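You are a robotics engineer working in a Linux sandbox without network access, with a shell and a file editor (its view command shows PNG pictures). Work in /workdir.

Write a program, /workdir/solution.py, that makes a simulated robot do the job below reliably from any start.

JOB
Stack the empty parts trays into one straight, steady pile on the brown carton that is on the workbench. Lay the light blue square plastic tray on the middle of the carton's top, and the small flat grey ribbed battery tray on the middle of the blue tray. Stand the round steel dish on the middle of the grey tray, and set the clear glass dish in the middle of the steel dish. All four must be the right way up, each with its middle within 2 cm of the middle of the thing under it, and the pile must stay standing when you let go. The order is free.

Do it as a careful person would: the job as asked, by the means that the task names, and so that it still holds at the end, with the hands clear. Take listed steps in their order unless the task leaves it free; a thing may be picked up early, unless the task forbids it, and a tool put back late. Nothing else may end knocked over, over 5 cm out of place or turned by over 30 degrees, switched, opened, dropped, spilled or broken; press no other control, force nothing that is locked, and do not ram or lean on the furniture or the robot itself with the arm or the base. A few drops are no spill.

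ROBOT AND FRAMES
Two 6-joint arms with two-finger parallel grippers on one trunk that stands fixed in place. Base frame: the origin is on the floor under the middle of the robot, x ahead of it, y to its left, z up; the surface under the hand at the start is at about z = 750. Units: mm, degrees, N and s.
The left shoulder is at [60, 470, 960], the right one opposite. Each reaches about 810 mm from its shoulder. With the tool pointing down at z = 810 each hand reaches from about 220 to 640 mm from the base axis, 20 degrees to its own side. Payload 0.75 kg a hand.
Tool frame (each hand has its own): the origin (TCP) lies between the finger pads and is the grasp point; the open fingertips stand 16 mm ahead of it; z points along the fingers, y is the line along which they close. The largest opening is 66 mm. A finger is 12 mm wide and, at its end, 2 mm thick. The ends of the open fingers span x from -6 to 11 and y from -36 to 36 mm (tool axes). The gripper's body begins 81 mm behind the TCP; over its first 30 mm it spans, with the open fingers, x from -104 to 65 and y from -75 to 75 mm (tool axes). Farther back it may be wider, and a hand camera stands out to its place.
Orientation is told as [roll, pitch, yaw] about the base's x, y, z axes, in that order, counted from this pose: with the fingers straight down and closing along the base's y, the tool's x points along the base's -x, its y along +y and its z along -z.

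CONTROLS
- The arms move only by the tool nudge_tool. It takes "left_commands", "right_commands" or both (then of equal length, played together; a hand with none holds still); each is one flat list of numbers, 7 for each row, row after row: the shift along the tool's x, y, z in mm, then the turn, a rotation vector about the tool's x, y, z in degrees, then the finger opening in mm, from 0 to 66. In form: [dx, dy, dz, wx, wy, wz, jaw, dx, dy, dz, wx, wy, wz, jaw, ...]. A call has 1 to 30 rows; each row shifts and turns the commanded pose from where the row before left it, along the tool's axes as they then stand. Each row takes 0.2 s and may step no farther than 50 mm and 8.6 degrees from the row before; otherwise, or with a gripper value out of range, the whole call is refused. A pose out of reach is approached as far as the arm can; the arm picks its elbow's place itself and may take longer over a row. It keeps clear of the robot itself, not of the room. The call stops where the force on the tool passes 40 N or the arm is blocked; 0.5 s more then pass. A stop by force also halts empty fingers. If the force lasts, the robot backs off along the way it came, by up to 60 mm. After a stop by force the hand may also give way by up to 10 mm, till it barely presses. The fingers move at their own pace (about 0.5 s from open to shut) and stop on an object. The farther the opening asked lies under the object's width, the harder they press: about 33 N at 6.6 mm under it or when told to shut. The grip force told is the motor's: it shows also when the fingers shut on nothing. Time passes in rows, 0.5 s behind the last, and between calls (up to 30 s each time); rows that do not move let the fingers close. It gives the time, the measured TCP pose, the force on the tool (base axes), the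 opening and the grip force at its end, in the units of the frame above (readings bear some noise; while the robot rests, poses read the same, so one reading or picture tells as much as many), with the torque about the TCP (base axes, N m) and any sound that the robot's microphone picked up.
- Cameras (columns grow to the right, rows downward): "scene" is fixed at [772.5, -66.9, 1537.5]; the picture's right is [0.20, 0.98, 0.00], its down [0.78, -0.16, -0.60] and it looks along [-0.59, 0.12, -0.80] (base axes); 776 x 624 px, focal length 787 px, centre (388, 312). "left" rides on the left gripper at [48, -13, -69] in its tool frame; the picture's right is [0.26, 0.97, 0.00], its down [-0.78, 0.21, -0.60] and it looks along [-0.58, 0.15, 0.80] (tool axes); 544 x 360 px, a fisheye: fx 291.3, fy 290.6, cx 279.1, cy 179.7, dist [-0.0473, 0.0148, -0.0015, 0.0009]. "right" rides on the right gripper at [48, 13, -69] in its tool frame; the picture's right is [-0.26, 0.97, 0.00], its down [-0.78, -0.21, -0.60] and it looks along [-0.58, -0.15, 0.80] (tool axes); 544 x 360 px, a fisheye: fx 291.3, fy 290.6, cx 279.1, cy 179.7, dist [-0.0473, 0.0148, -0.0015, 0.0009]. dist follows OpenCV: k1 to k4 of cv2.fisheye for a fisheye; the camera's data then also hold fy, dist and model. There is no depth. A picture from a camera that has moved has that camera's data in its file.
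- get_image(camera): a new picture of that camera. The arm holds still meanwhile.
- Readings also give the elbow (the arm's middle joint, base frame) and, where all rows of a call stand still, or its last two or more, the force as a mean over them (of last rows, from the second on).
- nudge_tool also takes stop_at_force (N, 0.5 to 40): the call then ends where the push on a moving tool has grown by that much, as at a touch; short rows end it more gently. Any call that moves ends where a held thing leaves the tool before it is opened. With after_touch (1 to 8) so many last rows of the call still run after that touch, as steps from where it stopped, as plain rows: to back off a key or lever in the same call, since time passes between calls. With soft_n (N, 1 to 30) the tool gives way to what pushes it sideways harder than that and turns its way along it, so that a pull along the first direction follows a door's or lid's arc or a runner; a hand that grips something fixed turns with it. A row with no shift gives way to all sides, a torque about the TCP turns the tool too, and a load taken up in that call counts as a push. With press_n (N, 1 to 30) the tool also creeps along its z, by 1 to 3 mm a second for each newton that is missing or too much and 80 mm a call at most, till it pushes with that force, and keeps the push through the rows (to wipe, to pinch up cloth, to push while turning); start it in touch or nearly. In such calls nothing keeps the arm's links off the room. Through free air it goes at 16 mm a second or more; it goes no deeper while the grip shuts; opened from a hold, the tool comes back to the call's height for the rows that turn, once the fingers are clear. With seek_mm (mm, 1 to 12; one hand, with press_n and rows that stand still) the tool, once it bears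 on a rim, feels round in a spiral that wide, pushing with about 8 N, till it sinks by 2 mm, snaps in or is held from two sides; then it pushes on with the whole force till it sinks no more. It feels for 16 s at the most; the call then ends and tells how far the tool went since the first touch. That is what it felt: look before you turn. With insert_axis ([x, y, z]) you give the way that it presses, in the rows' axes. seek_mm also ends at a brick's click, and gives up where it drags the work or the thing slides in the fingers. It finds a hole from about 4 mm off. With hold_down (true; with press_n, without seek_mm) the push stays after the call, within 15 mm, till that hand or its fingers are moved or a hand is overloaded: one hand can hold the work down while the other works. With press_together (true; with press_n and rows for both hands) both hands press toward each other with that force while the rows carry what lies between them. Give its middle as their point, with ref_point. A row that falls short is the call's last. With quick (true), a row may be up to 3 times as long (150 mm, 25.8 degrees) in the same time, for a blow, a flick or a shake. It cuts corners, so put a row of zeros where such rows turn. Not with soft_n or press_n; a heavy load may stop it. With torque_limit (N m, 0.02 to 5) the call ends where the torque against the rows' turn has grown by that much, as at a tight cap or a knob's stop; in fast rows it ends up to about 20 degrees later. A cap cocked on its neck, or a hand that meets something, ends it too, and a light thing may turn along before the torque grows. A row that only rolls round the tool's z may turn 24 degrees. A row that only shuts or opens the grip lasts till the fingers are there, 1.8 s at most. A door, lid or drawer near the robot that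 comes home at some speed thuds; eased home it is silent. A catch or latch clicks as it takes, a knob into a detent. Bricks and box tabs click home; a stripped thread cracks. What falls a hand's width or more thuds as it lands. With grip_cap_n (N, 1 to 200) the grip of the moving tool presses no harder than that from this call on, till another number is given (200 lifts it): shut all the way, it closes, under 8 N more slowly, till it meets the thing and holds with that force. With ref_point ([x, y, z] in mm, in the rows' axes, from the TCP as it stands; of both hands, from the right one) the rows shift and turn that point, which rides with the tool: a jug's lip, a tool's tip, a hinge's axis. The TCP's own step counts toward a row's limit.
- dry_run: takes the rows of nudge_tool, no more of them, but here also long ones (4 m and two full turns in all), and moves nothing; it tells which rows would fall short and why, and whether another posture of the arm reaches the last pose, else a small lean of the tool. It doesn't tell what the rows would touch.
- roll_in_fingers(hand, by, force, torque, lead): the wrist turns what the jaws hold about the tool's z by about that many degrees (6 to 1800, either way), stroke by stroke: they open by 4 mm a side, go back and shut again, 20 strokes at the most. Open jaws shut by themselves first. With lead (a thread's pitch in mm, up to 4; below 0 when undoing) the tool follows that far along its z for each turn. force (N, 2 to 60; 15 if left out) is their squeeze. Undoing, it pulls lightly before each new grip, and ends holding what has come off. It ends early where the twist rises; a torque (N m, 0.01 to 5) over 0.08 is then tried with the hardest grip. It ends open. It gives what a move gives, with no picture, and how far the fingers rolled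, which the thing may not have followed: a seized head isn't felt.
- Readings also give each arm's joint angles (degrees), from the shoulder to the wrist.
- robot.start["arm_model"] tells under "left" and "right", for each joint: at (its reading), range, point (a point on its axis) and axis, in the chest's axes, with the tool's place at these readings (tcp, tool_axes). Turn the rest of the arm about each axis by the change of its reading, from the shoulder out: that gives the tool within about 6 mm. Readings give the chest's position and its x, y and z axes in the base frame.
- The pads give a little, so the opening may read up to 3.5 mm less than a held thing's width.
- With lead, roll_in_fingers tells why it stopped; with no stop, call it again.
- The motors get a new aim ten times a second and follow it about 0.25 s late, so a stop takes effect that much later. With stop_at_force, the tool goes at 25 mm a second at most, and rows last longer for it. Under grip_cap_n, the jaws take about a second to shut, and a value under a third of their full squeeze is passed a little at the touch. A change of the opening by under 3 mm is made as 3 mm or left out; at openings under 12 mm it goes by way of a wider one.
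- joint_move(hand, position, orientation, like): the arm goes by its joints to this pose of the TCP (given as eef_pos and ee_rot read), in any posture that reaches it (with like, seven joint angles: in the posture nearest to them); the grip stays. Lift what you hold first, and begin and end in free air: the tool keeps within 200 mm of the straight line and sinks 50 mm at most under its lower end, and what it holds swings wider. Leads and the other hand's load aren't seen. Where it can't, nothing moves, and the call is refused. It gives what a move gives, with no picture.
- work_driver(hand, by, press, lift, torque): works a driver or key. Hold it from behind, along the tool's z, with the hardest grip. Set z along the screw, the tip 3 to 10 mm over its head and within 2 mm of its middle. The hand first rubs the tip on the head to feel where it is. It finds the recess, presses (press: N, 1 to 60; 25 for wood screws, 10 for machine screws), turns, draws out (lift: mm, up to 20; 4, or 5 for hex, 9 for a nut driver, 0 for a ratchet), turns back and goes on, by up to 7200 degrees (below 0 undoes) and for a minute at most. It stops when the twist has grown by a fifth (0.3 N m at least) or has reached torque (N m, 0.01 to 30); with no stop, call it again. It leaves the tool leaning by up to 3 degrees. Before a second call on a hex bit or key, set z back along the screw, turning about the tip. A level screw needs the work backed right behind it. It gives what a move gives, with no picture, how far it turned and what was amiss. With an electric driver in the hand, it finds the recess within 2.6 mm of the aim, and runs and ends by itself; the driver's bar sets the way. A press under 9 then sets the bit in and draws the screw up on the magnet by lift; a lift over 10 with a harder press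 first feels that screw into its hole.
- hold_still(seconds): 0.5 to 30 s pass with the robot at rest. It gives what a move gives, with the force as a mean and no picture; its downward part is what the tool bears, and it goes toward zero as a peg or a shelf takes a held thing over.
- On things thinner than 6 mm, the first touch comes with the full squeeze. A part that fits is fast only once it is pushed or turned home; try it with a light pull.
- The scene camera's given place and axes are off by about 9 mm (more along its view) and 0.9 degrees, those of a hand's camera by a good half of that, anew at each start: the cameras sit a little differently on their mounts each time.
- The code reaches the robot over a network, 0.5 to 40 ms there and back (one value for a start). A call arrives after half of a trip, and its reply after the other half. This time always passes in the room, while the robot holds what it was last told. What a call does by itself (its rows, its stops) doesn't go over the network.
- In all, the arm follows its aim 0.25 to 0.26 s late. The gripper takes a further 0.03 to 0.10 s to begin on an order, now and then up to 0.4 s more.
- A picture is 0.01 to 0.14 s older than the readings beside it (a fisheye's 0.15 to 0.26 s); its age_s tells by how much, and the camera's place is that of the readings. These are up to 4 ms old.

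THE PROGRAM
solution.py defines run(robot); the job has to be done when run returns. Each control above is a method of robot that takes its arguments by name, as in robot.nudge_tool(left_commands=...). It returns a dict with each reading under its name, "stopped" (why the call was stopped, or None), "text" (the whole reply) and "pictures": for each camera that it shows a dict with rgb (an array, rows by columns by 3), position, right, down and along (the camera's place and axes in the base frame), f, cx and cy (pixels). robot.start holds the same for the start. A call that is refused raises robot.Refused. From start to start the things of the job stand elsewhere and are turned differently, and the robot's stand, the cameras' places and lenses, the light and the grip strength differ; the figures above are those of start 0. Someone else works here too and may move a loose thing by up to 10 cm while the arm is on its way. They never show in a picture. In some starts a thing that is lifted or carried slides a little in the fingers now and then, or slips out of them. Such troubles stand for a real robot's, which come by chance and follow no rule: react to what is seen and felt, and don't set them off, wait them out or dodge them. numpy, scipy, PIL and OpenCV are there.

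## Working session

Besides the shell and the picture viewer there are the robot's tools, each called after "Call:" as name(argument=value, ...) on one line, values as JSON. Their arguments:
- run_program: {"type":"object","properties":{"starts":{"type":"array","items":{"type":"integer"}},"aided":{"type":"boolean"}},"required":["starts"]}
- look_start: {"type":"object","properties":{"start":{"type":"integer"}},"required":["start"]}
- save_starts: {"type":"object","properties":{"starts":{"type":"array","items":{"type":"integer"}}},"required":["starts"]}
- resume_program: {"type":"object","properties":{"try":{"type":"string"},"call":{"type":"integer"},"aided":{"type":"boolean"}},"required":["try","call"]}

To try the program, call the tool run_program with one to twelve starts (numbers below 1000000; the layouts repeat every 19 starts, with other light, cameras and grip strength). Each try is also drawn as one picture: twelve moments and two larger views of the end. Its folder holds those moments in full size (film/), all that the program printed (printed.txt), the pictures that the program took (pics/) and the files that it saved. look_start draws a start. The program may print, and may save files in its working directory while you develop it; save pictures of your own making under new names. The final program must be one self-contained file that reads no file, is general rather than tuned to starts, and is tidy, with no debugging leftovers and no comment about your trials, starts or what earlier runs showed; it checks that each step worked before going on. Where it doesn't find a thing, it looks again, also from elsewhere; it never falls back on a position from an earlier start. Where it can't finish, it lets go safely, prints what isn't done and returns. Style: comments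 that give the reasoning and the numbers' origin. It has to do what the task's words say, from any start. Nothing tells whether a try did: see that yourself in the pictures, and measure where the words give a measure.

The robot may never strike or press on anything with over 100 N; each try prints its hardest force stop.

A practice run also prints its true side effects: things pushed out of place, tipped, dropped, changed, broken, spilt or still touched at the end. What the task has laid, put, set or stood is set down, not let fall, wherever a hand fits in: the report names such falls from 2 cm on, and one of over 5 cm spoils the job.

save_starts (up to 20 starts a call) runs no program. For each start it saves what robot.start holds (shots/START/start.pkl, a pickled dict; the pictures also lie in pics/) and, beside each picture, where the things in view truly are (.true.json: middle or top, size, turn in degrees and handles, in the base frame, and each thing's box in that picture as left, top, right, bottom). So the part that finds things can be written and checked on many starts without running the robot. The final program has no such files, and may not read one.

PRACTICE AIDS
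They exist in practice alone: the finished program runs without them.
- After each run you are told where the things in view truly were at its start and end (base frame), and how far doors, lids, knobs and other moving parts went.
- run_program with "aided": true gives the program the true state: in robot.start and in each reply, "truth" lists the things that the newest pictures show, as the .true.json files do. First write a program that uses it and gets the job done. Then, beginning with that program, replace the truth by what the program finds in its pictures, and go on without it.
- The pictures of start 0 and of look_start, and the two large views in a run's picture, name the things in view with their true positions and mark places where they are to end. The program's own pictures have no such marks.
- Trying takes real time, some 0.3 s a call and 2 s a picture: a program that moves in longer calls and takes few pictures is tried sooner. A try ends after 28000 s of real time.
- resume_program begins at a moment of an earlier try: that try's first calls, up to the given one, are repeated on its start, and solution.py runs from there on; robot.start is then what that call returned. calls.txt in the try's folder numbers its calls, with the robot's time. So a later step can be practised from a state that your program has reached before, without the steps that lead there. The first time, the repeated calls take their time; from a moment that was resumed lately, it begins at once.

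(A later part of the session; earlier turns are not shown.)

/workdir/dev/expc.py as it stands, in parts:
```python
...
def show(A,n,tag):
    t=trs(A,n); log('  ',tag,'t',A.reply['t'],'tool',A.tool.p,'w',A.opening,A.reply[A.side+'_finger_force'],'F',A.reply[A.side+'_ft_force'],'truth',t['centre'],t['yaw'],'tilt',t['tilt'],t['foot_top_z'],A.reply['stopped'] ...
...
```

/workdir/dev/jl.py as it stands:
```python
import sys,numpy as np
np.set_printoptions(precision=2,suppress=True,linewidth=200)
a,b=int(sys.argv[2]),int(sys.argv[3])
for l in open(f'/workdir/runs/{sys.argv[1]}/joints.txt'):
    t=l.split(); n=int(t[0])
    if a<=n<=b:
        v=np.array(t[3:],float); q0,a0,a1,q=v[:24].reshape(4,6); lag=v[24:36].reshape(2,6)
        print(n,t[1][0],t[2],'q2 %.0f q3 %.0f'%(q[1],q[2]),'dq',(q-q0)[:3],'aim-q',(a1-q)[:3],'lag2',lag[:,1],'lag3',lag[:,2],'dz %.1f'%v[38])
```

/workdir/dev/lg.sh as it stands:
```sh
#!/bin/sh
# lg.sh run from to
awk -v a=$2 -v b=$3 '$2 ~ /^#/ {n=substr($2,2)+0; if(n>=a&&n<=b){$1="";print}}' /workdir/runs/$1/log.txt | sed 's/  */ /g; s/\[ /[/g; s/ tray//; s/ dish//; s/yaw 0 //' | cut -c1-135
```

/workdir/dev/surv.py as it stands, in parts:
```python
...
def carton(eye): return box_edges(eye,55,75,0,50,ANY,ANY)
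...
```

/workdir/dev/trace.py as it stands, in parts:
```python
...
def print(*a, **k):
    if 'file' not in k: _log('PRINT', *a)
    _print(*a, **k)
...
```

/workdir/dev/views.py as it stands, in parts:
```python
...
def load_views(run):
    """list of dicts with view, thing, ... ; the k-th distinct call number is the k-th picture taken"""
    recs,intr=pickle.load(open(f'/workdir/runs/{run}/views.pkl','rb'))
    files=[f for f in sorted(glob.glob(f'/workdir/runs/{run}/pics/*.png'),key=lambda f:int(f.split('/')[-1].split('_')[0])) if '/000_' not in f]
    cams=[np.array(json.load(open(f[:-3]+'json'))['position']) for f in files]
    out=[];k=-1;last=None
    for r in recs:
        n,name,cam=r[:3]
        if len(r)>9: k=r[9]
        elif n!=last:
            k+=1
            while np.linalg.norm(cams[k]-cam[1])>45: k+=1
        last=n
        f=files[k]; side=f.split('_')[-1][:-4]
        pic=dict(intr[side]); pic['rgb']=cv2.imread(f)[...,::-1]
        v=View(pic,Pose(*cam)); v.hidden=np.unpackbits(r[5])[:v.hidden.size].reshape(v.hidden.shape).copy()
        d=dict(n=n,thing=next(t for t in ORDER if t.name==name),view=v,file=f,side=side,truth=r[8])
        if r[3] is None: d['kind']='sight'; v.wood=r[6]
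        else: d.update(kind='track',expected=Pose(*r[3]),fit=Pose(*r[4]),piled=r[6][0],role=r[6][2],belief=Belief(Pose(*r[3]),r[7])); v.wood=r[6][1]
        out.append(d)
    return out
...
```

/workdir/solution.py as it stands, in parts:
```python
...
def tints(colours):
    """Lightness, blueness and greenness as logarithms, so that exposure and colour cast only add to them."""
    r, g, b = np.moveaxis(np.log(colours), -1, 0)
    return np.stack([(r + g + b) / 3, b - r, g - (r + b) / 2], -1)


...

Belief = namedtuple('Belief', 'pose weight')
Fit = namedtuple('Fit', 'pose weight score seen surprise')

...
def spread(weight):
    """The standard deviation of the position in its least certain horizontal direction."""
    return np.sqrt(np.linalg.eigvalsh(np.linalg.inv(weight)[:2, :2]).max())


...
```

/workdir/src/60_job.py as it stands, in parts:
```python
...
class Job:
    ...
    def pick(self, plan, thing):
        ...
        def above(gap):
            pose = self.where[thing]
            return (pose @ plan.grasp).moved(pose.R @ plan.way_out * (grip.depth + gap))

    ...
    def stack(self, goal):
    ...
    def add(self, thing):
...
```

```bash
cd /workdir && grep -c " force " runs/01[2-9]*/log.txt | grep -v ":0"; sh dev/lg.sh 019_start9 127 150 | grep -v "hold+\|sight"; python3 dev/jl.py 019_start9 135 149 | cut -c1-100; grep -h PLAN runs/01[4-6]*/log.txt | python3 -c "
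import sys,re,numpy as np
D=[]
for l in sys.stdin:
    m=re.findall(r'\[\s*(\d+)\.',l)
    if len(m)>=2: D.append((int(m[0]),int(m[1])))
D=np.array(D); print(len(D),np.percentile(D,[50,75,90,95,100],axis=0))"
```

```text
runs/013_start15/log.txt:1
runs/017_start9/log.txt:1
runs/019_start9/log.txt:4
 #128 track steel 0.85 0.88 s0 [0.1 -0.3 0.3 -0. 0.1 -0. ] err [1.2 2.8 -0.2] tilt 0.1/0 sp0.7
 #129 move touch [0.1 0.9 -1. 0. -0.1 0.4]
 #130 jaw 0 2.0 26.1 bias [-0.3 0. -0.4 2.2 -0.4 -3.1]
 #131 move [-0.8 0.2 -6.5 -0.1 0.4 0. ]
 #132 hold steel 0.70 0.51 s5 [2.5 -0. 2.7 -2.8 -0. -0.7] err [1.8 2.4 0.6] tilt 3.1/5 sp0.9
 #132 vantage [0. -50. 50.]
 #133 move [-0.3 0.2 -3.3 -0.3 0.3 0. ]
 #135 hold steel 0.34 0.51 s2 [0.6 -1.9 1.6 -0.7 -1.6 -1.1] err [2.8 0.9 5.2] tilt 2.0/5 sp1.0
 #135 hold* steel 0.85 0.54 s1 [-0.4 3.1 -3.4 5. 2.4 2.1] err [2.6 4.7 0.2] tilt 5.0/5 sp1.4
 #135 track blue 0.85 0.34 s0 [-0.1 -0.1 0.2 0.1 -0. -0.4] err [0.8 4.8 0.2] yaw -0 tilt 0.1/0 sp1.8
 #135 line_up
 #136 force [-16.0, -31.1, -0.7]
 #138 hold steel 0.87 0.54 s0 [-0.2 0.3 0.1 0.4 0.4 0.2] err [1.4 4.3 -0.4] tilt 0.6/1 sp0.9
 #138 track blue 0.86 0.25 s0 [-0.6 0. -0.6 -0. -0.1 -0. ] err [0.2 4.9 -0.6] yaw -0 tilt 0.1/0 sp1.7
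 #139 force [-16.1, -31.6, 0.5]
 #141 force [17.7, 33.5, -3.5]
 #144 hold steel 0.82 0.54 s0 [-0.2 0.2 0.1 0.3 0.5 0.2] err [1.7 4.5 -0.1] tilt 0.3/1 sp0.9
 #144 track blue 0.87 0.26 s0 [0.4 -1. -0.1 0.1 0.1 0. ] err [0.6 3.8 -0.1] yaw -0 tilt 0.2/0 sp0.7
 #144 lower
 #145 move touch [-0.3 1.6 2.8 0.2 -0.4 0.2]
 #146 hold steel 0.80 0.54 s0 [-0.1 0.3 0.3 0.3 0.1 0.1] err [1.9 4.6 -0.7] tilt 0.8/0 sp0.9
 #146 let_go
 #148 jaw 22 22.1 0.0 bias [-0.3 0. -0.4 2.2 -0.4 -3.1]
 #149 force [18.1, 33.2, -1.1]
 #149 inspect_pile
 #150 move [-1.3 -1.7 -7.3 -0.8 0.3 0.1]
136 r 60 q2 58 q3 40 dq [  4.54  14.87 -25.87] aim-q [ 0.22  0.38 -0.35] lag2 [-1.75  0.56] lag3 [-0
137 r 60 q2 58 q3 40 dq [ 0.21  0.   -0.26] aim-q [ 0.12 -1.95 -0.18] lag2 [-1.75  0.47] lag3 [-0.29
139 r 40 q2 59 q3 41 dq [0.21 1.42 1.26] aim-q [0.12 0.03 0.4 ] lag2 [-1.75  0.47] lag3 [-0.29  0.17
140 r 40 q2 59 q3 41 dq [0.07 0.02 0.15] aim-q [-0.11 -2.21  0.5 ] lag2 [-1.75  0.25] lag3 [-0.29  0
141 r 40 q2 58 q3 42 dq [-0.03 -0.69  0.8 ] aim-q [-0.21 -1.99 -0.21] lag2 [-1.75  0.25] lag3 [-0.29
142 r 40 q2 59 q3 41 dq [-0.22  0.24 -0.96] aim-q [-0.08  0.24 -0.05] lag2 [-1.75  0.25] lag3 [-0.29
143 r 40 q2 59 q3 41 dq [ 0.18  0.15 -0.05] aim-q [0.12 0.09 0.58] lag2 [-1.75  0.25] lag3 [-0.17  0
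145 r 30 q2 59 q3 43 dq [-0.02 -0.09  1.54] aim-q [-0.12  0.18  0.55] lag2 [-1.75  0.25] lag3 [-0.17
147 r 40 q2 59 q3 42 dq [-0.03 -0.02 -0.11] aim-q [0.03 0.03 0.1 ] lag2 [-1.75  0.25] lag3 [-0.17  0
148 r 120 q2 59 q3 43 dq [0.   0.   0.08] aim-q [0.03 0.03 0.03] lag2 [-1.75  0.25] lag3 [-0.17  0.2
149 r 40 q2 55 q3 42 dq [ 0.92 -3.1  -0.14] aim-q [ 0.26 -1.69 -0.51] lag2 [-1.75  0.25] lag3 [-0.17
154 [[428.   536.  ]
 [464.   555.  ]
 [518.5  558.  ]
 [546.4  562.35]
 [576.   568.  ]]
```

```bash
cd /workdir && rm -rf old/src_v5 && cp -r src old/src_v5 && cat > src/10_geometry.py <<'EOF'
"""Stacks the blue tray, the grey tray, the steel dish and the glass dish on the carton.

The arms' readings are off by millimetres and degrees, the scene camera by centimetres, and there is no depth.
So every thing is measured by fitting its known edges to a picture, and what decides is always seen in one
picture of the hand's camera: first the thing beside the fingers, then the held thing over the pile. Errors of
the readings shift both alike and drop out.

For each layer, from the bottom up: look at the pile and at the thing, choose arm and grasp, pinch a wall (the
things are all wider than the jaws open), look how it sits in the fingers, line it up, lower it till it stands,
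let go, and look whether it sits well. A step that fails raises Trouble; the hand is then freed and the layer is
begun again from what the cameras show.

Units are mm and degrees. Poses are in the base frame unless a comment says otherwise.
"""
import copy
import itertools
from collections import namedtuple

import cv2
import numpy as np
from scipy.spatial.transform import Rotation

BENCH = 750.0                       # height of the bench top
DOWN = np.diag([-1.0, 1.0, -1.0])   # the tool's axes at roll = pitch = yaw = 0


class Trouble(Exception):
    """A step did not work out; the message says what was seen or felt."""


# ---------------------------------------------------------------------------------------------------------------------
# Poses

def turn(vector):
    return Rotation.from_rotvec(vector, degrees=True).as_matrix()


def turn_of(R):
    return Rotation.from_matrix(R).as_rotvec(degrees=True)


def wrap(angle, period=360):
    return (angle + period / 2) % period - period / 2


class Pose:
    """A frame with axes R and origin p. Calling it maps points out of the frame."""

    def __init__(self, R, p):
        self.R, self.p = np.array(R, float), np.array(p, float)

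    def __matmul__(self, other):
        return Pose(self.R @ other.R, self.R @ other.p + self.p)

    def __call__(self, points):
        return np.asarray(points) @ self.R.T + self.p

    def inv(self):
        return Pose(self.R.T, -self.R.T @ self.p)

    def moved(self, step):
        """Shifted by step[:3] and turned about its own origin by step[3:], in outer axes."""
        return Pose(turn(step[3:]) @ self.R if len(step) > 3 else self.R, self.p + step[:3])

    def raised(self, height):
        return self.moved([0, 0, height])

    def minus(self, other):
        """The step that moves the other pose onto this one."""
        return np.r_[self.p - other.p, turn_of(self.R @ other.R.T)]

    def beside(self, other):
        """The horizontal distance."""
        return np.linalg.norm(self.p[:2] - other.p[:2])

    @property
    def yaw(self):
        return np.degrees(np.arctan2(self.R[1, 0] - self.R[0, 1], self.R[0, 0] + self.R[1, 1]))

    @property
    def tilt(self):
        return np.degrees(np.arccos(np.clip(self.R[2, 2], -1, 1)))


def level(x, y, z, yaw=0):
    return Pose(turn([0, 0, yaw]), [x, y, z])


EOF
cat > src/20_things.py <<'EOF'
# ---------------------------------------------------------------------------------------------------------------------
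# The things. Each has its frame in the middle of its underside; the sizes are measured on the things.

# An edge is a table of points: x, y, z, the edge's direction, and how it looks. Edges run anticlockwise, so that
# "inside" is on their left. The looks: any contrast; bluer inside than the wood or cardboard outside; darker
# inside; a thin dark line.
ANY, BLUER, DARKER, LINE = range(4)


def segment(a, b, look=ANY, step=3):
    a, b = np.array(a, float), np.array(b, float)
    length = np.linalg.norm(b - a)
    n = max(2, round(length / step))
    points = a + (b - a) * ((np.arange(n) + 1) / (n + 1))[:, None]
    return np.column_stack([points, np.tile((b - a) / length, (n, 1)), np.full(n, look)])


def circle(radius, z, look=ANY, n=90):
    a = np.arange(n) * 2 * np.pi / n
    c, s, one = np.cos(a), np.sin(a), np.ones(n)
    return np.column_stack([radius * c, radius * s, z * one, -s, c, 0 * one, look * one])


def corners(hx, hy):
    return [(hx, -hy), (hx, hy), (-hx, hy), (-hx, -hy)]


def rectangle(hx, hy, z, look=ANY, step=3):
    c = corners(hx, hy)
    return np.vstack([segment((*c[i - 1], z), (*c[i], z), look, step) for i in range(4)])


def box_edges(eye, half, heights, look):
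    """A box's outline as seen from eye, and the top edges inside it; heights are those of its x and its y sides."""
    c = corners(*half)
    facing = [eye[0] > half[0], eye[1] > half[1], eye[0] < -half[0], eye[1] < -half[1]]
    z = [0 if facing[i] else heights[i % 2] for i in range(4)]
    outline = [segment((*c[i], z[i]), (*c[(i + 1) % 4], z[i]), look) for i in range(4)]
    outline += [segment((*c[i], z[i - 1]), (*c[i], z[i]), look) for i in range(4) if abs(z[i] - z[i - 1]) > 10]
    creases = [segment((*c[i], heights[i % 2]), (*c[(i + 1) % 4], heights[i % 2])) for i in range(4) if facing[i]]
    return outline, creases


Grip = namedtuple('Grip', [
    'walls',    # where it can be pinched: direction of the wall -> its distance from the middle
    'back',     # how far along the wall, toward the robot, the fingers are set from its middle
    'slope',    # the wall's slope from upright; the hand is rolled by as much, so that the thing hangs level
    'tip',      # height of the fingertips over the thing's underside
    'depth',    # how far they then are below the top of the wall
    'opening',  # of the jaws on the way down: about 10 mm of room on each side of the wall
    'shut',     # the opening asked for: far enough under the width for the full squeeze
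    'width',    # the range in which the opening reads when the wall is held; empty jaws read 0
])


class Thing:
    """A part of the pile.

    half, height: half its length and width (or its radius), and its height.
    seat: how far over its underside the next layer comes to rest.
    top: its upper edges, by which it is first spotted.
    edges(eye, piled): the edges that show from eye; in the pile or in the hand the background is not known.
    blueness: the range of log(blue / red) on it, less that of the wood, wide enough for light and shade.
    blur: how well its edges are defined, in mm.
    sure: the least score that counts as seeing it where it is expected; clean edges allow a higher bar.
    """
    round = False
    under = None
    blur = 0.5
    sure = 0.48

    def __str__(self):
        return self.name

    @property
    def radius(self):
        return self.half[0] if self.round else np.hypot(*self.half)

    def body(self, pose):
        """Points whose convex hull is the thing."""
        if self.round:
            outline = circle(self.half[0], 0, n=24)[:, :2]
        else:
            outline = [*corners(*self.half), *rectangle(*self.half, 0, step=15)[:, :2]]
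        return pose([(x, y, z) for x, y in outline for z in (0, self.height)])

    def gap(self, pose, points):
        """How far each point lies outside the thing, sideways or above."""
        q = pose.inv()(points)
        side = np.hypot(q[:, 0], q[:, 1]) - self.half[0] if self.round else (np.abs(q[:, :2]) - self.half).max(1)
        return np.maximum(side, q[:, 2] - self.height)


class Carton(Thing):
    name, half, height, seat = 'carton', (55, 75), 50, 50
    top = rectangle(55, 75, 50, step=1.5)
    blueness = (-0.7, 0.02)

    def edges(self, eye, piled):
        outline, creases = box_edges(eye, self.half, (50, 50), ANY)
        return np.vstack(outline + creases)


class BlueTray(Thing):
    """Its wall is 4 mm thick and stands only 5.5 mm over its floor, so the inner finger goes right down to that."""
    name, half, height, seat = 'blue tray', (52, 45), 14, 8.5
    top = np.vstack([rectangle(52, 45, 14, step=1.5), rectangle(48, 41, 14, step=1.5)])
    blueness = (0.2, 1.2)
    sure = 0.62
    grip = Grip(walls={0: 43, 90: 50, 180: 43, 270: 50}, back=0, slope=0, tip=10.5, depth=5,
                opening=22, shut=0, width=(1.2, 6))

    def edges(self, eye, piled):
        outline, _ = box_edges(eye, (51.8, 44.8), (13.8, 13.8), BLUER)
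        return np.vstack(outline + [rectangle(48, 41, 13.8, DARKER, 5)])


class GreyTray(Thing):
    """A 3 mm plate with five ribs. It is held across the inner three, which keeps the fingers within its outline
    and so clear of the blue tray's wall."""
    name, half, height, seat = 'grey tray', (32, 42), 8, 8
    top = np.vstack([segment((-32, y, 8), (32, y, 8), step=1.5) for y in (-41, -20.5, 0, 20.5, 41)]
                    + [segment((x, -42, 8), (x, 42, 8), step=1) for x in (-32, 32)])
    blueness = (0.12, 0.9)
    sure = 0.58
    grip = Grip(walls={0: 0, 180: 0}, back=15, slope=0, tip=5, depth=5, opening=60, shut=30, width=(38, 45))

    def edges(self, eye, piled):
        outline, _ = box_edges(eye, self.half, (3, 8), ANY if piled else BLUER)
        # A rib is 2 mm thick, and it is its near edge that shows.
        ribs = [y + np.sign(eye[1] - y) for y in (-20.5, 0, 20.5)]
        return np.vstack(outline + [segment((-32, y, 8), (32, y, 8), step=6) for y in ribs])


class SteelDish(Thing):
    """Its wall flares, and the glass dish comes to rest on that wall, not on the bottom."""
    name, half, height, seat, round = 'steel dish', (45, 45), 25, 14.5, True
    top = circle(44.5, 25, n=180)
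    blueness = (0.07, 1.2)
    grip = Grip(walls=dict.fromkeys(range(0, 360, 15), 42.5), back=0, slope=18.5, tip=10, depth=15,
                opening=26, shut=0, width=(0.25, 5))

    def edges(self, eye, piled):
        return circle(45, 25, ANY if piled else BLUER)


class GlassDish(Thing):
    """Only its rim shows, as a dark line. It is held high, so that the outer finger stays over the steel rim."""
    name, half, height, seat, round = 'glass dish', (42, 42), 32, None, True
    top = circle(41, 32, n=180)
    blueness = (-0.3, 0.28)
    blur = 1
    grip = Grip(walls=dict.fromkeys(range(0, 360, 15), 40.5), back=0, slope=2, tip=19, depth=13,
                opening=26, shut=0, width=(1, 6))

    def edges(self, eye, piled):
        return circle(40.5, 32, LINE)


class Reel(Thing):
    """The blue tray may lie on it; afterwards it is in the hands' way."""
    name, half, height, round = 'wire reel', (36, 36), 40, True


ORDER = CARTON, BLUE, GREY, STEEL, GLASS = Carton(), BlueTray(), GreyTray(), SteelDish(), GlassDish()
BLUE.under, GREY.under, STEEL.under, GLASS.under = ORDER[:-1]
REEL = Reel()


EOF
cat > src/30_vision.py <<'EOF'
# ---------------------------------------------------------------------------------------------------------------------
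# Vision

WORKSPACE = np.array([[150, -560], [690, 560]])     # least and greatest x, y at which a hand can take something


def camera_of(picture):
    axes = np.column_stack([picture['right'], picture['down'], picture['along']])
    return Pose(Rotation.from_matrix(axes).as_matrix(), picture['position'])


def tints(colours):
    """Lightness, blueness and greenness as logarithms, so that exposure and colour cast only add to them."""
    r, g, b = np.moveaxis(np.log(colours), -1, 0)
    return np.stack([(r + g + b) / 3, b - r, g - (r + b) / 2], -1)


class View:
    """A picture with its camera's pose, the tints of the wood in that camera, and a mask of what is hidden."""

    def __init__(self, picture, camera, wood=(0, 0, 0)):
        # The offset and the blur keep the grain of dark pixels out of the logarithms.
        self.rgb = cv2.GaussianBlur(picture['rgb'].astype(np.float32) + 16, (0, 0), 0.7)
        self.camera = camera
        self.f = np.array([picture['f'], picture.get('fy', picture['f'])])
        self.c = np.array([picture['cx'], picture['cy']])
        self.dist = picture['dist'] if picture.get('model') == 'fisheye' else None
        self.hidden = np.zeros(self.rgb.shape[:2], np.uint8)
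        self.wood = wood

    def project(self, points):
        q = (points - self.camera.p) @ self.camera.R
        if self.dist is None:
            return self.c + self.f * q[..., :2] / np.maximum(q[..., 2:], 1)
        r = np.hypot(q[..., :1], q[..., 1:2]) + 1e-9
        a = np.arctan2(r, q[..., 2:])
        return self.c + self.f * q[..., :2] / r * a * np.polyval([*self.dist[::-1], 1], a * a)

    def colours(self, px):
        px = px.astype(np.float32)
        return cv2.remap(self.rgb, px[..., 0], px[..., 1], cv2.INTER_LINEAR, borderMode=cv2.BORDER_REPLICATE)

    def free(self, px):
        """Which of the pixels lie in the picture and are not hidden."""
        h, w = self.hidden.shape
        ij = np.round(px).astype(int)
        inner = np.clip(ij, 3, [w - 4, h - 4])
        return (ij == inner).all(-1) & (self.hidden[inner[..., 1], inner[..., 0]] == 0)

    def tints_at(self, points):
        px = self.project(points)
        return tints(self.colours(px[None])[0])[self.free(px)]

    def without(self, *bodies):
        """A copy in which whatever lies behind these convex point sets, or within 3 pixels of them, is hidden."""
        view = copy.copy(self)
        view.hidden = self.hidden.copy()
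        for points in bodies:
            hull = cv2.convexHull(np.clip(self.project(points), -3000, 3000).astype(np.int32))
            cv2.fillConvexPoly(view.hidden, hull, 1)
            cv2.polylines(view.hidden, [hull], True, 1, 7)
        return view

    def bench_tint(self):
        """Most of the bench is bare, so the median of all but its dark parts is the wood."""
        seen = self.tints_at(np.array([(x, y, BENCH) for x in range(250, 650, 8) for y in range(-450, 450, 8)]))
        return np.median(seen[seen[:, 0] >= np.median(seen[:, 0]) - 0.3], axis=0)


def edge_peaks(view, px, normal, look, reach):
    """Looks up to reach pixels along each normal for edges of the right look; returns their offsets and strengths."""
    # Half-pixel steps. Each place is judged against what lies 3.5 pixels (7 steps) to either side of it.
    k = np.arange(-reach - 4, reach + 4.1, 0.5)
    at = px[:, None] + k[None, :, None] * normal[:, None]
    profile = view.colours(at)
    slope = ((profile[:, 2:] - profile[:, :-2]) / cv2.blur(profile, (21, 1))[:, 1:-1])[:, 6:-6]
    bluer = slope[..., 2] - slope[..., 0]
    light, blue, _ = np.moveaxis(tints(profile), -1, 0)
    brown_outside = np.clip((0.5 + view.wood[1] - blue[:, :-14]) / 0.2, 0, 1)
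    left, right = light[:, :-14], light[:, 14:]
    line = (np.minimum(left, right) + (left + right) / 2) / 2 - light[:, 7:-7]
    response = np.choose(look.astype(int)[:, None], [np.sqrt((slope ** 2).mean(2) + bluer ** 2),
                                                     1.5 * bluer * brown_outside, -slope.mean(2), 0.5 * line])
    a, b, c = response[:, :-2], response[:, 1:-1], response[:, 2:]
    peak = (b > a) & (b >= c) & (b > 0) & view.free(at[:, 8:-8])
    where = k[8:-8] + 0.25 * (a - c) / np.minimum(a - 2 * b + c, -1e-6) * peak
    # A change of 6 % a pixel, a little more than the wood's grain has, counts half. The strength levels off at 1,
    # so that a stark edge nearby does not outvote the faint one that is meant.
    return where, peak * b ** 2 / (b ** 2 + 0.06 ** 2)


# A weight is the inverse of a pose's 6 x 6 covariance. A fit's score is how well the edges in view lie on edges in
# the picture (0 to 1; about 0.8 on the thing itself, seldom over 0.5 on anything else), seen is the share of them
# in view, and surprise is the squared distance from the belief in standard deviations.
Belief = namedtuple('Belief', 'pose weight')
Fit = namedtuple('Fit', 'pose weight score seen surprise')


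def believe(pose, sigma, frame=None):
    """A belief with these standard deviations along and about the frame's axes (upright at the pose if left out)."""
    frame = frame or level(*pose.p)
    levers = np.radians(np.cross(frame.R.T, pose.p - frame.p)).T
    G = np.block([[frame.R, levers], [np.zeros((3, 3)), frame.R]]) * sigma
    return Belief(pose, np.linalg.inv(G @ G.T))


def loosened(weight, sigma):
    return np.linalg.inv(np.linalg.inv(weight) + np.diag(sigma) ** 2)


def spread(weight):
    """The standard deviation of the position in its least certain horizontal direction."""
    return np.sqrt(np.linalg.eigvalsh(np.linalg.inv(weight)[:2, :2]).max())


def fit(view, edges, blur, belief, pose, reaches):
    """Moves pose till the edges lie on those in the picture, searching less far (in pixels) in each round."""
    for reach in reaches:
        model = edges(pose.inv()(view.camera.p))
        free = view.free(view.project(pose(model[:, :3])))
        if free.sum() < 12:
            return Fit(pose, belief.weight, 0, 0, 0)
        points, along, look = pose(model[free, :3]), model[free, 3:6] @ pose.R.T, model[free, 6]
        px = view.project(points)
        normal = (view.project(points + 0.1 * along) - px)[:, ::-1] * [1, -1]
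        normal /= np.linalg.norm(normal, axis=1, keepdims=True) + 1e-9
        where, strength = edge_peaks(view, px, normal, look, reach)
        by_shift = np.column_stack([((view.project(points + 0.1 * e) - px) * normal).sum(1) * 10 for e in np.eye(3)])
        J = np.hstack([by_shift, np.radians(np.cross(points - pose.p, by_shift))])
        slack = blur * np.linalg.norm(by_shift, axis=1)
        pull = belief.weight @ belief.pose.minus(pose)
        step = np.zeros(6)
        # Each point is drawn to all the peaks near it, in a narrowing window. Neighbouring points err alike, so a
        # whole outline counts as only 25 measurements; a point without a fair peak counts for little.
        for part in np.linspace(0.6, 0.35, 8):
            window = np.hypot(part * reach, slack / 2)
            w = strength ** 2 * np.exp(-0.5 * ((where - (J @ step)[:, None]) / window[:, None]) ** 2)
            total = w.sum(1)
            trust = total / (total + 0.15) * 25 / len(model) / ((part * reach) ** 2 / 2 + slack ** 2)
            weight = J.T @ (J * trust[:, None]) + belief.weight
            step = np.linalg.solve(weight, J.T @ (trust * (w * where).sum(1) / (total + 1e-9)) + pull)
        pose = pose.moved(step)
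    miss = (where - (J @ step)[:, None]) / np.hypot(0.9, slack / 2)[:, None]
    change = pose.minus(belief.pose)
    return Fit(pose, weight, (strength * np.exp(-0.5 * miss ** 2)).max(1).mean(), free.mean(),
               change @ belief.weight @ change)


def quality(found):
    """The score, lowered where little is in view, since a short piece of an outline fits in many places."""
    return found.score * found.seen ** 0.35


def track(view, thing, belief, piled=False, starts=()):
    """The best fit close to a believed pose, with a bias to unsurprising ones; further fits begin at starts."""
    def edges(eye):
        return thing.edges(eye, piled)

    fits = [fit(view, edges, thing.blur, belief, belief.pose, (5, 4, 3))]
    fits += [fit(view, edges, thing.blur, belief, start, (14, 8, 5, 3, 3)) for start in (belief.pose, *starts)]
    return max(fits, key=lambda found: quality(found) - 0.008 * min(found.surprise, 15))


def around(pose, distance):
    return [pose.moved((distance * x, distance * y, 0)) for x, y in ((1, 0), (-1, 0), (0, 1), (0, -1))]


def likely_poses(view, thing, z, region=WORKSPACE, count=6):
    """Where in the region the thing's top edges match best, if it stands level at height z."""
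    # The picture is redrawn as seen from above in the plane of those edges, at 1.5 mm a pixel. The match goes by the
    # direction of the edges there (as a doubled angle, which drops their sign), in steps of 3 mm and 5 degrees.
    xs, ys = (np.arange(low - thing.radius, high + thing.radius, 1.5) for low, high in np.transpose(region))
    px = view.project(np.stack(np.broadcast_arrays(xs[:, None], ys[None], z + thing.height), -1))
    gx, gy = np.gradient(tints(view.colours(px))[..., :2] * view.free(px)[..., None], axis=(0, 1))
    inner = cv2.erode(view.free(px).astype(np.uint8), None)
    xx, yy, xy = ((a * b).sum(2) * inner for a, b in ((gx, gx), (gy, gy), (gx, gy)))
    field = np.dstack([xx - yy, 2 * xy]) / (xx + yy + 0.04 ** 2)[..., None]
    field = cv2.GaussianBlur(field, (0, 0), 1)[::2, ::2].astype(np.float32)
    yaws = np.arange(0, 1 if thing.round else 180, 5)
    half = int(thing.radius / 3) + 2
    match = []
    for yaw in yaws:
        R = turn([0, 0, yaw])
        cells, along = np.round(thing.top[:, :3] @ R[:2].T / 3).astype(int) + half, thing.top[:, 3:6] @ R[:2].T
        template = np.zeros((2 * half + 1, 2 * half + 1, 2), np.float32)
        np.add.at(template, tuple(cells.T), np.c_[along[:, 1] ** 2 - along[:, 0] ** 2, -2 * along.prod(1)])
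        match.append(sum(cv2.filter2D(field[..., c], -1, template[..., c], borderType=cv2.BORDER_CONSTANT)
                         for c in (0, 1)))
    match = np.array(match)[:, half:-half, half:-half]
    for _ in range(count):
        a, i, j = np.unravel_index(match.argmax(), match.shape)
        yield level(xs[2 * (i + half)], ys[2 * (j + half)], z, yaws[a])
        match[np.abs(wrap(yaws - yaws[a], 180)) < 30, max(0, i - 4):i + 5, max(0, j - 4):j + 5] = -np.inf


def has_its_colour(view, thing, pose):
    """Tells the thing from circuit boards, tools and cords of a like outline."""
    grid = np.mgrid[-1:1:19j, -1:1:19j].reshape(2, -1).T * thing.half * (0.6 if thing.round else 0.9)
    inside = view.tints_at(pose(np.c_[grid, np.full(len(grid), thing.height)]))
    if len(inside) < 15:
        return False
    light, blue, green = np.median(inside, axis=0)
    if thing is GLASS:
        # A magnifying glass is as round and as clear, but its rim is broad and black.
        rim = view.tints_at(pose(np.vstack([circle(r, thing.height)[:, :3] for r in range(36, 47, 2)])))
        if len(rim) and rim[:, 0].mean() < light - 0.45:
            return False
    if light > 5.52 and thing in (BLUE, STEEL):     # over 234 of 255: the colour is washed out
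        return True
    return thing.blueness[0] < blue - view.wood[1] < thing.blueness[1] and abs(green - view.wood[2]) < 0.14


def search(view, thing, z, guesses, piled=False, load=()):
    """The plausible fits of the thing near these poses; load is what stands on it, as points in its own frame."""
    def attempt(pose, reach):
        # Height and tilt are left loose, because the camera's own pose is off. A lone rim says too little on tilt.
        tilt = 0.7 if thing is GLASS else 3
        for reaches in ((reach, 8, 5), (3, 2)):
            belief = believe(level(*pose.p[:2], z, pose.yaw), (12, 12, 8, tilt, tilt, 6))
            rest = view.without(*(pose(body) for body in load))
            found = fit(rest, lambda eye: thing.edges(eye, piled), thing.blur, belief, pose, reaches)
            pose = found.pose
        return found

    def plausible(found):
        rest = view.without(*(found.pose(body) for body in load))
        return found.seen > 0.4 and found.pose.tilt < 12 and (piled or has_its_colour(rest, thing, found.pose))

    fits = list(filter(plausible, (attempt(pose, reach) for pose in guesses for reach in (8, 20))))
    if fits:
        # The best one may have caught on a neighbouring edge, so fit again from beside, before and behind it.
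        best = max(fits, key=quality).pose
        best = level(*best.p, best.yaw)
        ray = 0.06 * (best.p - view.camera.p)
        again = best, *around(best, 7), best.moved(ray), best.moved(-ray)
        fits += filter(plausible, (attempt(pose, 10) for pose in again))
    return [found for found in fits if found.score > 0.35]


def is_bare(view, centre, radius):
    """Whether nothing but wood shows in that circle on the bench, shadows aside."""
    points = np.vstack([circle(r, 0, n=int(r * 2))[:, :3] for r in np.arange(3, radius, 3)]) + centre
    seen = view.tints_at(points)
    if len(seen) < 0.8 * len(points):
        return False
    odd = (np.abs(seen[:, 1:] - view.wood[1:]) > [0.22, 0.1]).any(1) | (seen[:, 0] < np.median(seen[:, 0]) - 0.45)
    return odd.mean() < 0.01


EOF
cat > src/40_arm.py <<'EOF'
# ---------------------------------------------------------------------------------------------------------------------
# An arm

# Corners of one finger in the tool frame with the jaws shut, as measured in the hand camera's picture, and of the
# gripper's body and camera as the robot's description gives them.
TIP_NEAR, TIP_FAR, TIP_BACK = (8.5, 0, 15.3), (-1.4, 0, 15.3), (8.5, 1.7, 15.3)
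BACK_EDGE, FAR_EDGE = (14.3, 14.8, -14), (-15.4, 3.9, -24)
FINGER_WEDGE = [TIP_NEAR, TIP_FAR, TIP_BACK, BACK_EDGE, FAR_EDGE, (18, 25, -34), (16, 2, -34), (-28, 6, -60)]
FINGER_ROOT = [(x, y, z) for x, z in ((22, -31), (29, -40), (28, -56), (0, -60)) for y in (1, 14, 27)]
HAND_BODY = ([(x, y, -81) for x in (-35, 35) for y in (-75, -40, 0, 40, 75)]
             + [(x, y, -81) for x in (-104, 65) for y in (-30, 30)] + [(48, 0, -60), (40, 0, -140)])

# Shoulder to wrist with the elbow still bent by 40 degrees. On a straighter arm the joints' friction alone reads as
# the 40 N that stop a move.
REACH = 578


def on_finger(points, opening, side):
    return (np.array(points, float) + [0, opening / 2, 0]) * [1, side, 1]


class Arm:
    """Keeps three things apart: the commanded pose, the joints as they are read (q), and the tool as it truly is."""

    JOINTS = [0, 1, 3, 4, 5, 6]     # of the seven that are told, the third never moves
    # Aim minus reading at which each joint comes to rest after a move to smaller, and to larger, angles: friction,
    # and at the shoulder the arm's weight. These are measured means; each arm refines them as it moves.
    LAG = np.array([[-0.2, -1.8, -0.4, 0.05, -0.35, -0.3], [0.1, 0.65, 0.5, 0.35, 0.2, 0.1]])

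    def __init__(self, robot, side):
        self.robot, self.side = robot, side
        self.sign = 1 if side == 'left' else -1
        model = robot.start['arm_model'][side]
        chest = Pose(np.transpose(robot.start['chest axes']), robot.start['chest position'])
        self.home = np.array(model['at'])[self.JOINTS]
        self.points = chest(np.array(model['point'])[self.JOINTS])
        self.axes = np.array(model['axis'])[self.JOINTS] @ chest.R.T
        self.axes /= np.linalg.norm(self.axes, axis=1, keepdims=True)
        self.home_tool = chest @ Pose(Rotation.from_matrix(np.transpose(model['tool_axes'])).as_matrix(), model['tcp'])
        self.shoulder = self.points[1]
        self.links = np.linalg.norm(np.diff([*self.points[[1, 2, 4]], self.home_tool.p], axis=0), axis=1)
        self.lag = self.LAG.copy()
        # True minus read angles: some degrees, most of it in the wrist, yet only about 6 mm at the fingertips.
        self.bias = np.zeros(6)
        J = self.forward(self.home)[1]
        self.bias_cov = np.linalg.inv(np.diag(np.array([1.5, 1.5, 1.5, 3, 2, 3.5]) ** -2) + J[:3].T @ J[:3] / 6 ** 2)
        self.read(robot.start)
        self.command = self.forward(self.q)[0]
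        self.jaw = 66
        self.mount = self.find_mount(robot.start['pictures'][side])
        self.wood = np.zeros(3)
        self.wood = self.view(robot.start['pictures'][side]).bench_tint()

    def forward(self, q):
        """The tool's pose at these joint angles, and its Jacobian."""
        so_far, points, axes = Pose(np.eye(3), np.zeros(3)), [], []
        for point, axis, angle in zip(self.points, self.axes, q - self.home):
            points.append(so_far(point))
            axes.append(so_far.R @ axis)
            R = turn(axis * angle)
            so_far = so_far @ Pose(R, point - R @ point)
        tool = so_far @ self.home_tool
        return tool, np.hstack([np.radians(np.cross(axes, tool.p - points)), axes]).T

    def inverse(self, pose, q):
        """The joint angles for the pose, in the posture of q."""
        for _ in range(40):
            tool, J = self.forward(q)
            error = pose.minus(tool)
            if np.abs(error).max() < 0.01:
                break
            step = np.linalg.solve(J.T @ J + 0.01 * np.eye(6), J.T @ error)
            q = q + step * min(1, 15 / np.abs(step).max())
        return q

    def wrist(self, tool):
        """The wrist's centre as seen from the shoulder."""
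        return tool.p - self.links[2] * tool.R[:, 2] - self.shoulder

    def azimuth(self, point):
        return np.degrees(np.arctan2(*(point - self.shoulder)[1::-1]))

    def posture(self, tool):
        """Distance from shoulder to wrist, and the forearm's roll, the wrist's bend and the hand's spin."""
        wrist = self.wrist(tool)
        distance = np.linalg.norm(wrist)
        upper, fore, _ = self.links
        droop = np.arccos(np.clip((fore ** 2 + distance ** 2 - upper ** 2) / (2 * fore * distance), -1, 1))
        forearm = Rotation.from_euler('ZY', [np.arctan2(wrist[1], wrist[0]), droop - np.arcsin(wrist[2] / distance)])
        hand = Rotation.from_matrix(tool.R[:, ::-1] * [1, 1, -1])
        return (distance, *(forearm.inv() * hand).as_euler('XYX', degrees=True))

    def within_reach(self, tool):
        wrist = self.wrist(tool)
        return tool.moved(wrist * min(0, (REACH + 10) / np.linalg.norm(wrist) - 1))

    def read(self, reply):
        # The angles are told to a tenth of a degree, a millimetre at the tool, so they are refined from its pose.
        R = Rotation.from_euler('xyz', reply[self.side + '_ee_rot'], degrees=True).as_matrix() @ DOWN
        joints = np.array(reply[self.side + '_joint angles'])[self.JOINTS]
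        self.q = self.inverse(Pose(R, reply[self.side + '_eef_pos']), joints)
        self.opening = reply[self.side + '_width']

    @property
    def tool(self):
        return self.forward(self.q + self.bias)[0]

    def send(self, pose, jaw=None, speed=120, rest=1):
        """Takes the commanded pose straight to pose, in rows of 0.2 s and at most 6 degrees, then rests some rows."""
        self.jaw = self.jaw if jaw is None else jaw
        shift, spin = pose.p - self.command.p, turn_of(self.command.R.T @ pose.R)
        n = int(max(1, np.ceil(np.linalg.norm(shift) / (0.2 * speed)), np.ceil(np.linalg.norm(spin) / 6)))
        rows = [[*(self.command.R @ turn(spin * i / n)).T @ shift / n, *spin / n, self.jaw] for i in range(n)]
        rows += [[0] * 6 + [self.jaw]] * rest
        for i in range(0, len(rows), 30):
            flat = [float(v) for row in rows[i:i + 30] for v in row]
            reply = self.robot.nudge_tool(**{self.side + '_commands': flat})
            self.read(reply)
            if reply['stopped']:
                self.command = self.forward(self.q)[0]
                raise Trouble(f"the {self.side} arm's move ended early ({reply['stopped']})")
        self.command = pose

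    def move(self, pose, jaw=None, speed=120, within=None, touching=False):
        """Brings the true tool to pose, correcting up to four times if it has to come within some mm of it.

        Each joint is aimed beyond its goal by its lag for the way it has to go. If it fell short, its aim is moved
        on by what is missing; if it is nearly there (about 0.5 mm at the tool), it is left alone. A move that may
        end in a touch says nothing about the lag, and its push is kept.
        """
        pose = self.within_reach(pose)
        goal = self.inverse(pose, self.q + self.bias) - self.bias
        aim, joints, way = self.inverse(self.command, self.q), np.arange(6), np.full(6, -1)
        for _ in range(5 if within else 1):
            start, error, before = self.q, goal - self.q, way
            way = (error > 0).astype(int)
            fresh = np.where(way == before, aim + error, goal + self.lag[way, joints])
            aim = np.where(np.abs(error) > [0.04, 0.05, 0.08, 0.15, 0.15, 0.3], fresh, aim)
            self.send(self.forward(aim)[0], jaw, speed)
            if not touching:
                # Only joints that really ran are learnt from. The bounds keep an unforeseen touch from being
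                # taken for friction, and the aim from winding up against it.
                lag = np.clip(aim - self.q, self.LAG[way, joints] - 0.9, self.LAG[way, joints] + 0.9)
                self.lag[way, joints] += 0.5 * (lag - self.lag[way, joints]) * (np.abs(self.q - start) > 0.8)
                aim = self.q + np.clip(aim - self.q, self.LAG[0] - 1.3, self.LAG[1] + 1.3)
                self.command = self.forward(aim)[0]
            if within and np.linalg.norm(self.tool.p - pose.p) < within:
                break

    def set_jaw(self, jaw):
        """Waits a second, since the fingers may begin 0.5 s late and need 0.5 s."""
        self.send(self.command, jaw, rest=4)

    def relax(self):
        """Takes the spring load out of the joints by commanding the very pose that they have."""
        self.send(self.forward(self.q)[0], speed=40)

    def view(self, picture):
        tool = self.tool
        fingers = [tool(on_finger(part, self.opening, s)) for part in (FINGER_WEDGE, FINGER_ROOT) for s in (1, -1)]
        return View(picture, tool @ self.mount, self.wood).without(*fingers)

    def look(self):
        return self.view(self.robot.get_image(camera=self.side)['pictures'][self.side])

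    def find_mount(self, picture):
        """The camera's true pose in the tool frame, from where the open fingers show in its picture.

        The told place is off by about 5 mm along each axis, so the fits begin out to three times that.
        """
        lines = (TIP_BACK, BACK_EDGE), (TIP_NEAR, TIP_FAR), (TIP_FAR, FAR_EDGE)
        edges = np.vstack([segment(*on_finger(line, self.opening, s), step=1.5) for line in lines for s in (1, -1)])
        told = self.tool.inv() @ camera_of(picture)
        view, belief = View(picture, told), believe(level(0, 0, 0), (9, 9, 9, 0.4, 0.4, 0.4))
        fits = [fit(view, lambda eye: edges, 0.3, belief, level(*start), (24, 12, 6, 3, 2))
                for start in itertools.product((-15, -5, 5, 15), repeat=3)]
        return max(fits, key=lambda found: found.score).pose.inv() @ told

    def learn_level(self, view, found, z, yaw=None):
        """Corrects the bias by a thing that is known to stand level at height z (and turned by yaw, if given).

        This is a Kalman step; a measurement that is far off is trusted less. Returns the thing's corrected pose.
        """
        tool, J = self.forward(self.q + self.bias)
        n = 3 if yaw is None else 4
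        H = np.vstack([J[2] + np.radians(np.cross(J[3:].T, found.pose.p - tool.p))[:, 2], J[3:]])[:n]
        error = level(*found.pose.p[:2], z, found.pose.yaw if yaw is None else yaw).minus(found.pose)[2:2 + n]
        cov = self.bias_cov + 0.15 ** 2 * np.eye(6)     # the bias drifts with posture and load
        noise = (np.linalg.inv(found.weight)[2:, 2:] + np.diag([1.5, 0.5, 0.5, 1.5]) ** 2)[:n, :n]
        noise *= max(1, error @ np.linalg.solve(H @ cov @ H.T + noise, error) / 12)
        gain = cov @ H.T @ np.linalg.inv(H @ cov @ H.T + noise)
        self.bias = self.bias + gain @ error
        self.bias_cov = cov - gain @ H @ cov
        view.camera = self.tool @ self.mount
        pose = self.tool @ tool.inv() @ found.pose
        return level(*pose.p[:2], z, pose.yaw)


EOF
cat > src/50_plan.py <<'EOF'
# ---------------------------------------------------------------------------------------------------------------------
# Choosing arm and grasp. Costs are scaled so that each term is 1 where it begins to matter; inf is impossible.

LEANS = (5, 14, 22, 29, 35, 41, 47)         # of the hand along the wall: it reaches farther, but grips less deeply
PLATFORM_FRONT, PLATFORM_TOP = 185, 850     # x and z of the plate on which the arms stand

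Plan = namedtuple('Plan', 'cost arm grasp way_out goal')
NO_PLAN = Plan(np.inf, None, None, None, None)


def grasp_pose(thing, arm, lean, wall):
    """The tool's pose in the thing's frame, and the direction up the wall in which the fingers come and go."""
    grip, side = thing.grip, level(0, 0, 0, wall)
    roll = turn([arm.sign * grip.slope, 0, 0])
    R = roll @ turn([0, -lean, 0]) @ DOWN
    # The middle of the part of the pads that bears goes on the wall, their lowest corner to the height of the tips.
    p = [-grip.back, -arm.sign * grip.walls[wall], 0] - R @ [3.5, 0, 15.3 - grip.depth / 2]
    p[2] = grip.tip - min((R @ TIP_NEAR)[2], (R @ TIP_FAR)[2])
    return side @ Pose(R, p), side.R @ roll[:, 2]


def wrist_is_free(roll, bend, spin):
    """Well inside the joints' ranges, and not so straight that the forearm would have to whirl round."""
    return abs(roll) < 100 and bend > 18 and abs(spin) < 150


def strain(arm, tool):
    distance, roll, bend, spin = arm.posture(tool)
    if distance > REACH or not wrist_is_free(roll, bend, spin):
        return np.inf
    return (max(0, distance - 500) / 55) ** 2 + (max(0, 40 - bend) / 15) ** 2 + (roll / 80) ** 2 + (spin / 110) ** 2


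def crowding(tool, opening, obstacles):
    """The cost of the hand coming nearer than 25 mm to the platform, the bench or another thing."""
    points = tool(np.vstack([HAND_BODY, *(on_finger(FINGER_WEDGE + FINGER_ROOT, opening, s) for s in (1, -1))]))
    gaps = [np.maximum(points[:, 0] - PLATFORM_FRONT, points[:, 2] - PLATFORM_TOP),
            points[:len(HAND_BODY), 2] - BENCH - 10]
    gap = np.concatenate(gaps + [thing.gap(pose, points) for thing, pose in obstacles]).min()
    return np.inf if gap < 3 else (max(0, 25 - gap) / 10) ** 2


def grasp_cost(arm, thing, pose, grasp, where):
    """The cost of having the thing in this grasp at pose, and 50 mm over it. What lies under it is no obstacle."""
    cost = strain(arm, pose @ grasp)
    if cost == np.inf:
        return cost
    beside = [(other, at) for other, at in where.items() if other is not thing and at.beside(pose) > 40]
    return (cost + strain(arm, (pose @ grasp).raised(50))) / 2 + crowding(pose @ grasp, thing.grip.opening, beside)


def easy_way(arm, first, last):
    """Whether the straight way between two tool poses keeps the wrist bent and its joints in range."""
    height = max(first.p[2], last.p[2]) + 40
    first, last = (tool.raised(height - tool.p[2]) for tool in (first, last))
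    way = last.minus(first)
    return all(wrist_is_free(*arm.posture(first.moved(part * way))[1:]) for part in (0.2, 0.4, 0.6, 0.8))


def distaste(arm, grasp, failed):
    """A grasp like one that has failed costs more, so that the same mishap is not repeated for ever."""
    return sum(0.7 for plan in failed if plan.arm is arm and np.linalg.norm(plan.grasp.minus(grasp)[3:]) < 25)


def best_plan(arms, thing, start, goals, where, failed=()):
    """The cheapest way to take the thing from start to one of the goals; arms and goals each come with a cost."""
    plans = []
    for (arm, handicap), lean in itertools.product(arms.items(), LEANS):
        picks = [(grasp_cost(arm, thing, start, grasp, where) + distaste(arm, grasp, failed), grasp, way_out)
                 for grasp, way_out in (grasp_pose(thing, arm, lean, wall) for wall in thing.grip.walls)]
        plans += [Plan(cost + grasp_cost(arm, thing, goal, grasp, where) + extra + handicap + (lean / 28) ** 2,
                       arm, grasp, way_out, goal)
                  for cost, grasp, way_out in sorted(picks, key=lambda pick: pick[0])[:3] if cost < np.inf
                  for goal, extra in goals]
    for plan in sorted(plans, key=lambda plan: plan.cost):
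        if plan.cost < np.inf and easy_way(plan.arm, start @ plan.grasp, plan.goal @ plan.grasp):
            return plan
    return NO_PLAN


def seats(thing, under):
    """The poses in which the thing sits on the middle of the one under it, which has the pose given."""
    # The grey tray, 84 mm long, fits into the blue one (96 x 82 mm inside) only lengthwise.
    yaws = (under.yaw + 90, under.yaw - 90) if thing is GREY else under.yaw + np.arange(0, 360, 15)
    return [level(*under.p[:2], under.p[2] + thing.under.seat, yaw) for yaw in yaws]


def look_pose(arm, point, distance, swing):
    """The steepest tool pose in reach that has the point at that distance from the camera, clear of the fingers."""
    for lean in (10, 20, 30, 40):
        R = turn([0, 0, arm.azimuth(point) + swing * arm.sign]) @ turn([0, -lean, 0]) @ DOWN
        tool = Pose(R, point - R @ (arm.mount.p + distance * np.array([-0.4, 0.1 * arm.sign, 0.91])))
        if np.linalg.norm(arm.wrist(tool)) < REACH - 15:
            break
    return tool


EOF
python3 - <<'EOF'
import pickle,numpy as np
np.set_printoptions(precision=1,suppress=True,linewidth=200)
s=pickle.load(open('/workdir/shots/0/start.pkl','rb')); m=s['arm_model']['left']
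print(m['range'], m['at'])
EOF
```

```text
[[-175.0, 175.0], [-104.0, 70.0], [0.0, 0.0], [2.0, 178.0], [-175.0, 175.0], [-105.0, 126.0], [-175.0, 175.0]] [39.69, 18.4, 0.0, 80.93, 0.06, 81.26, 39.6]
```

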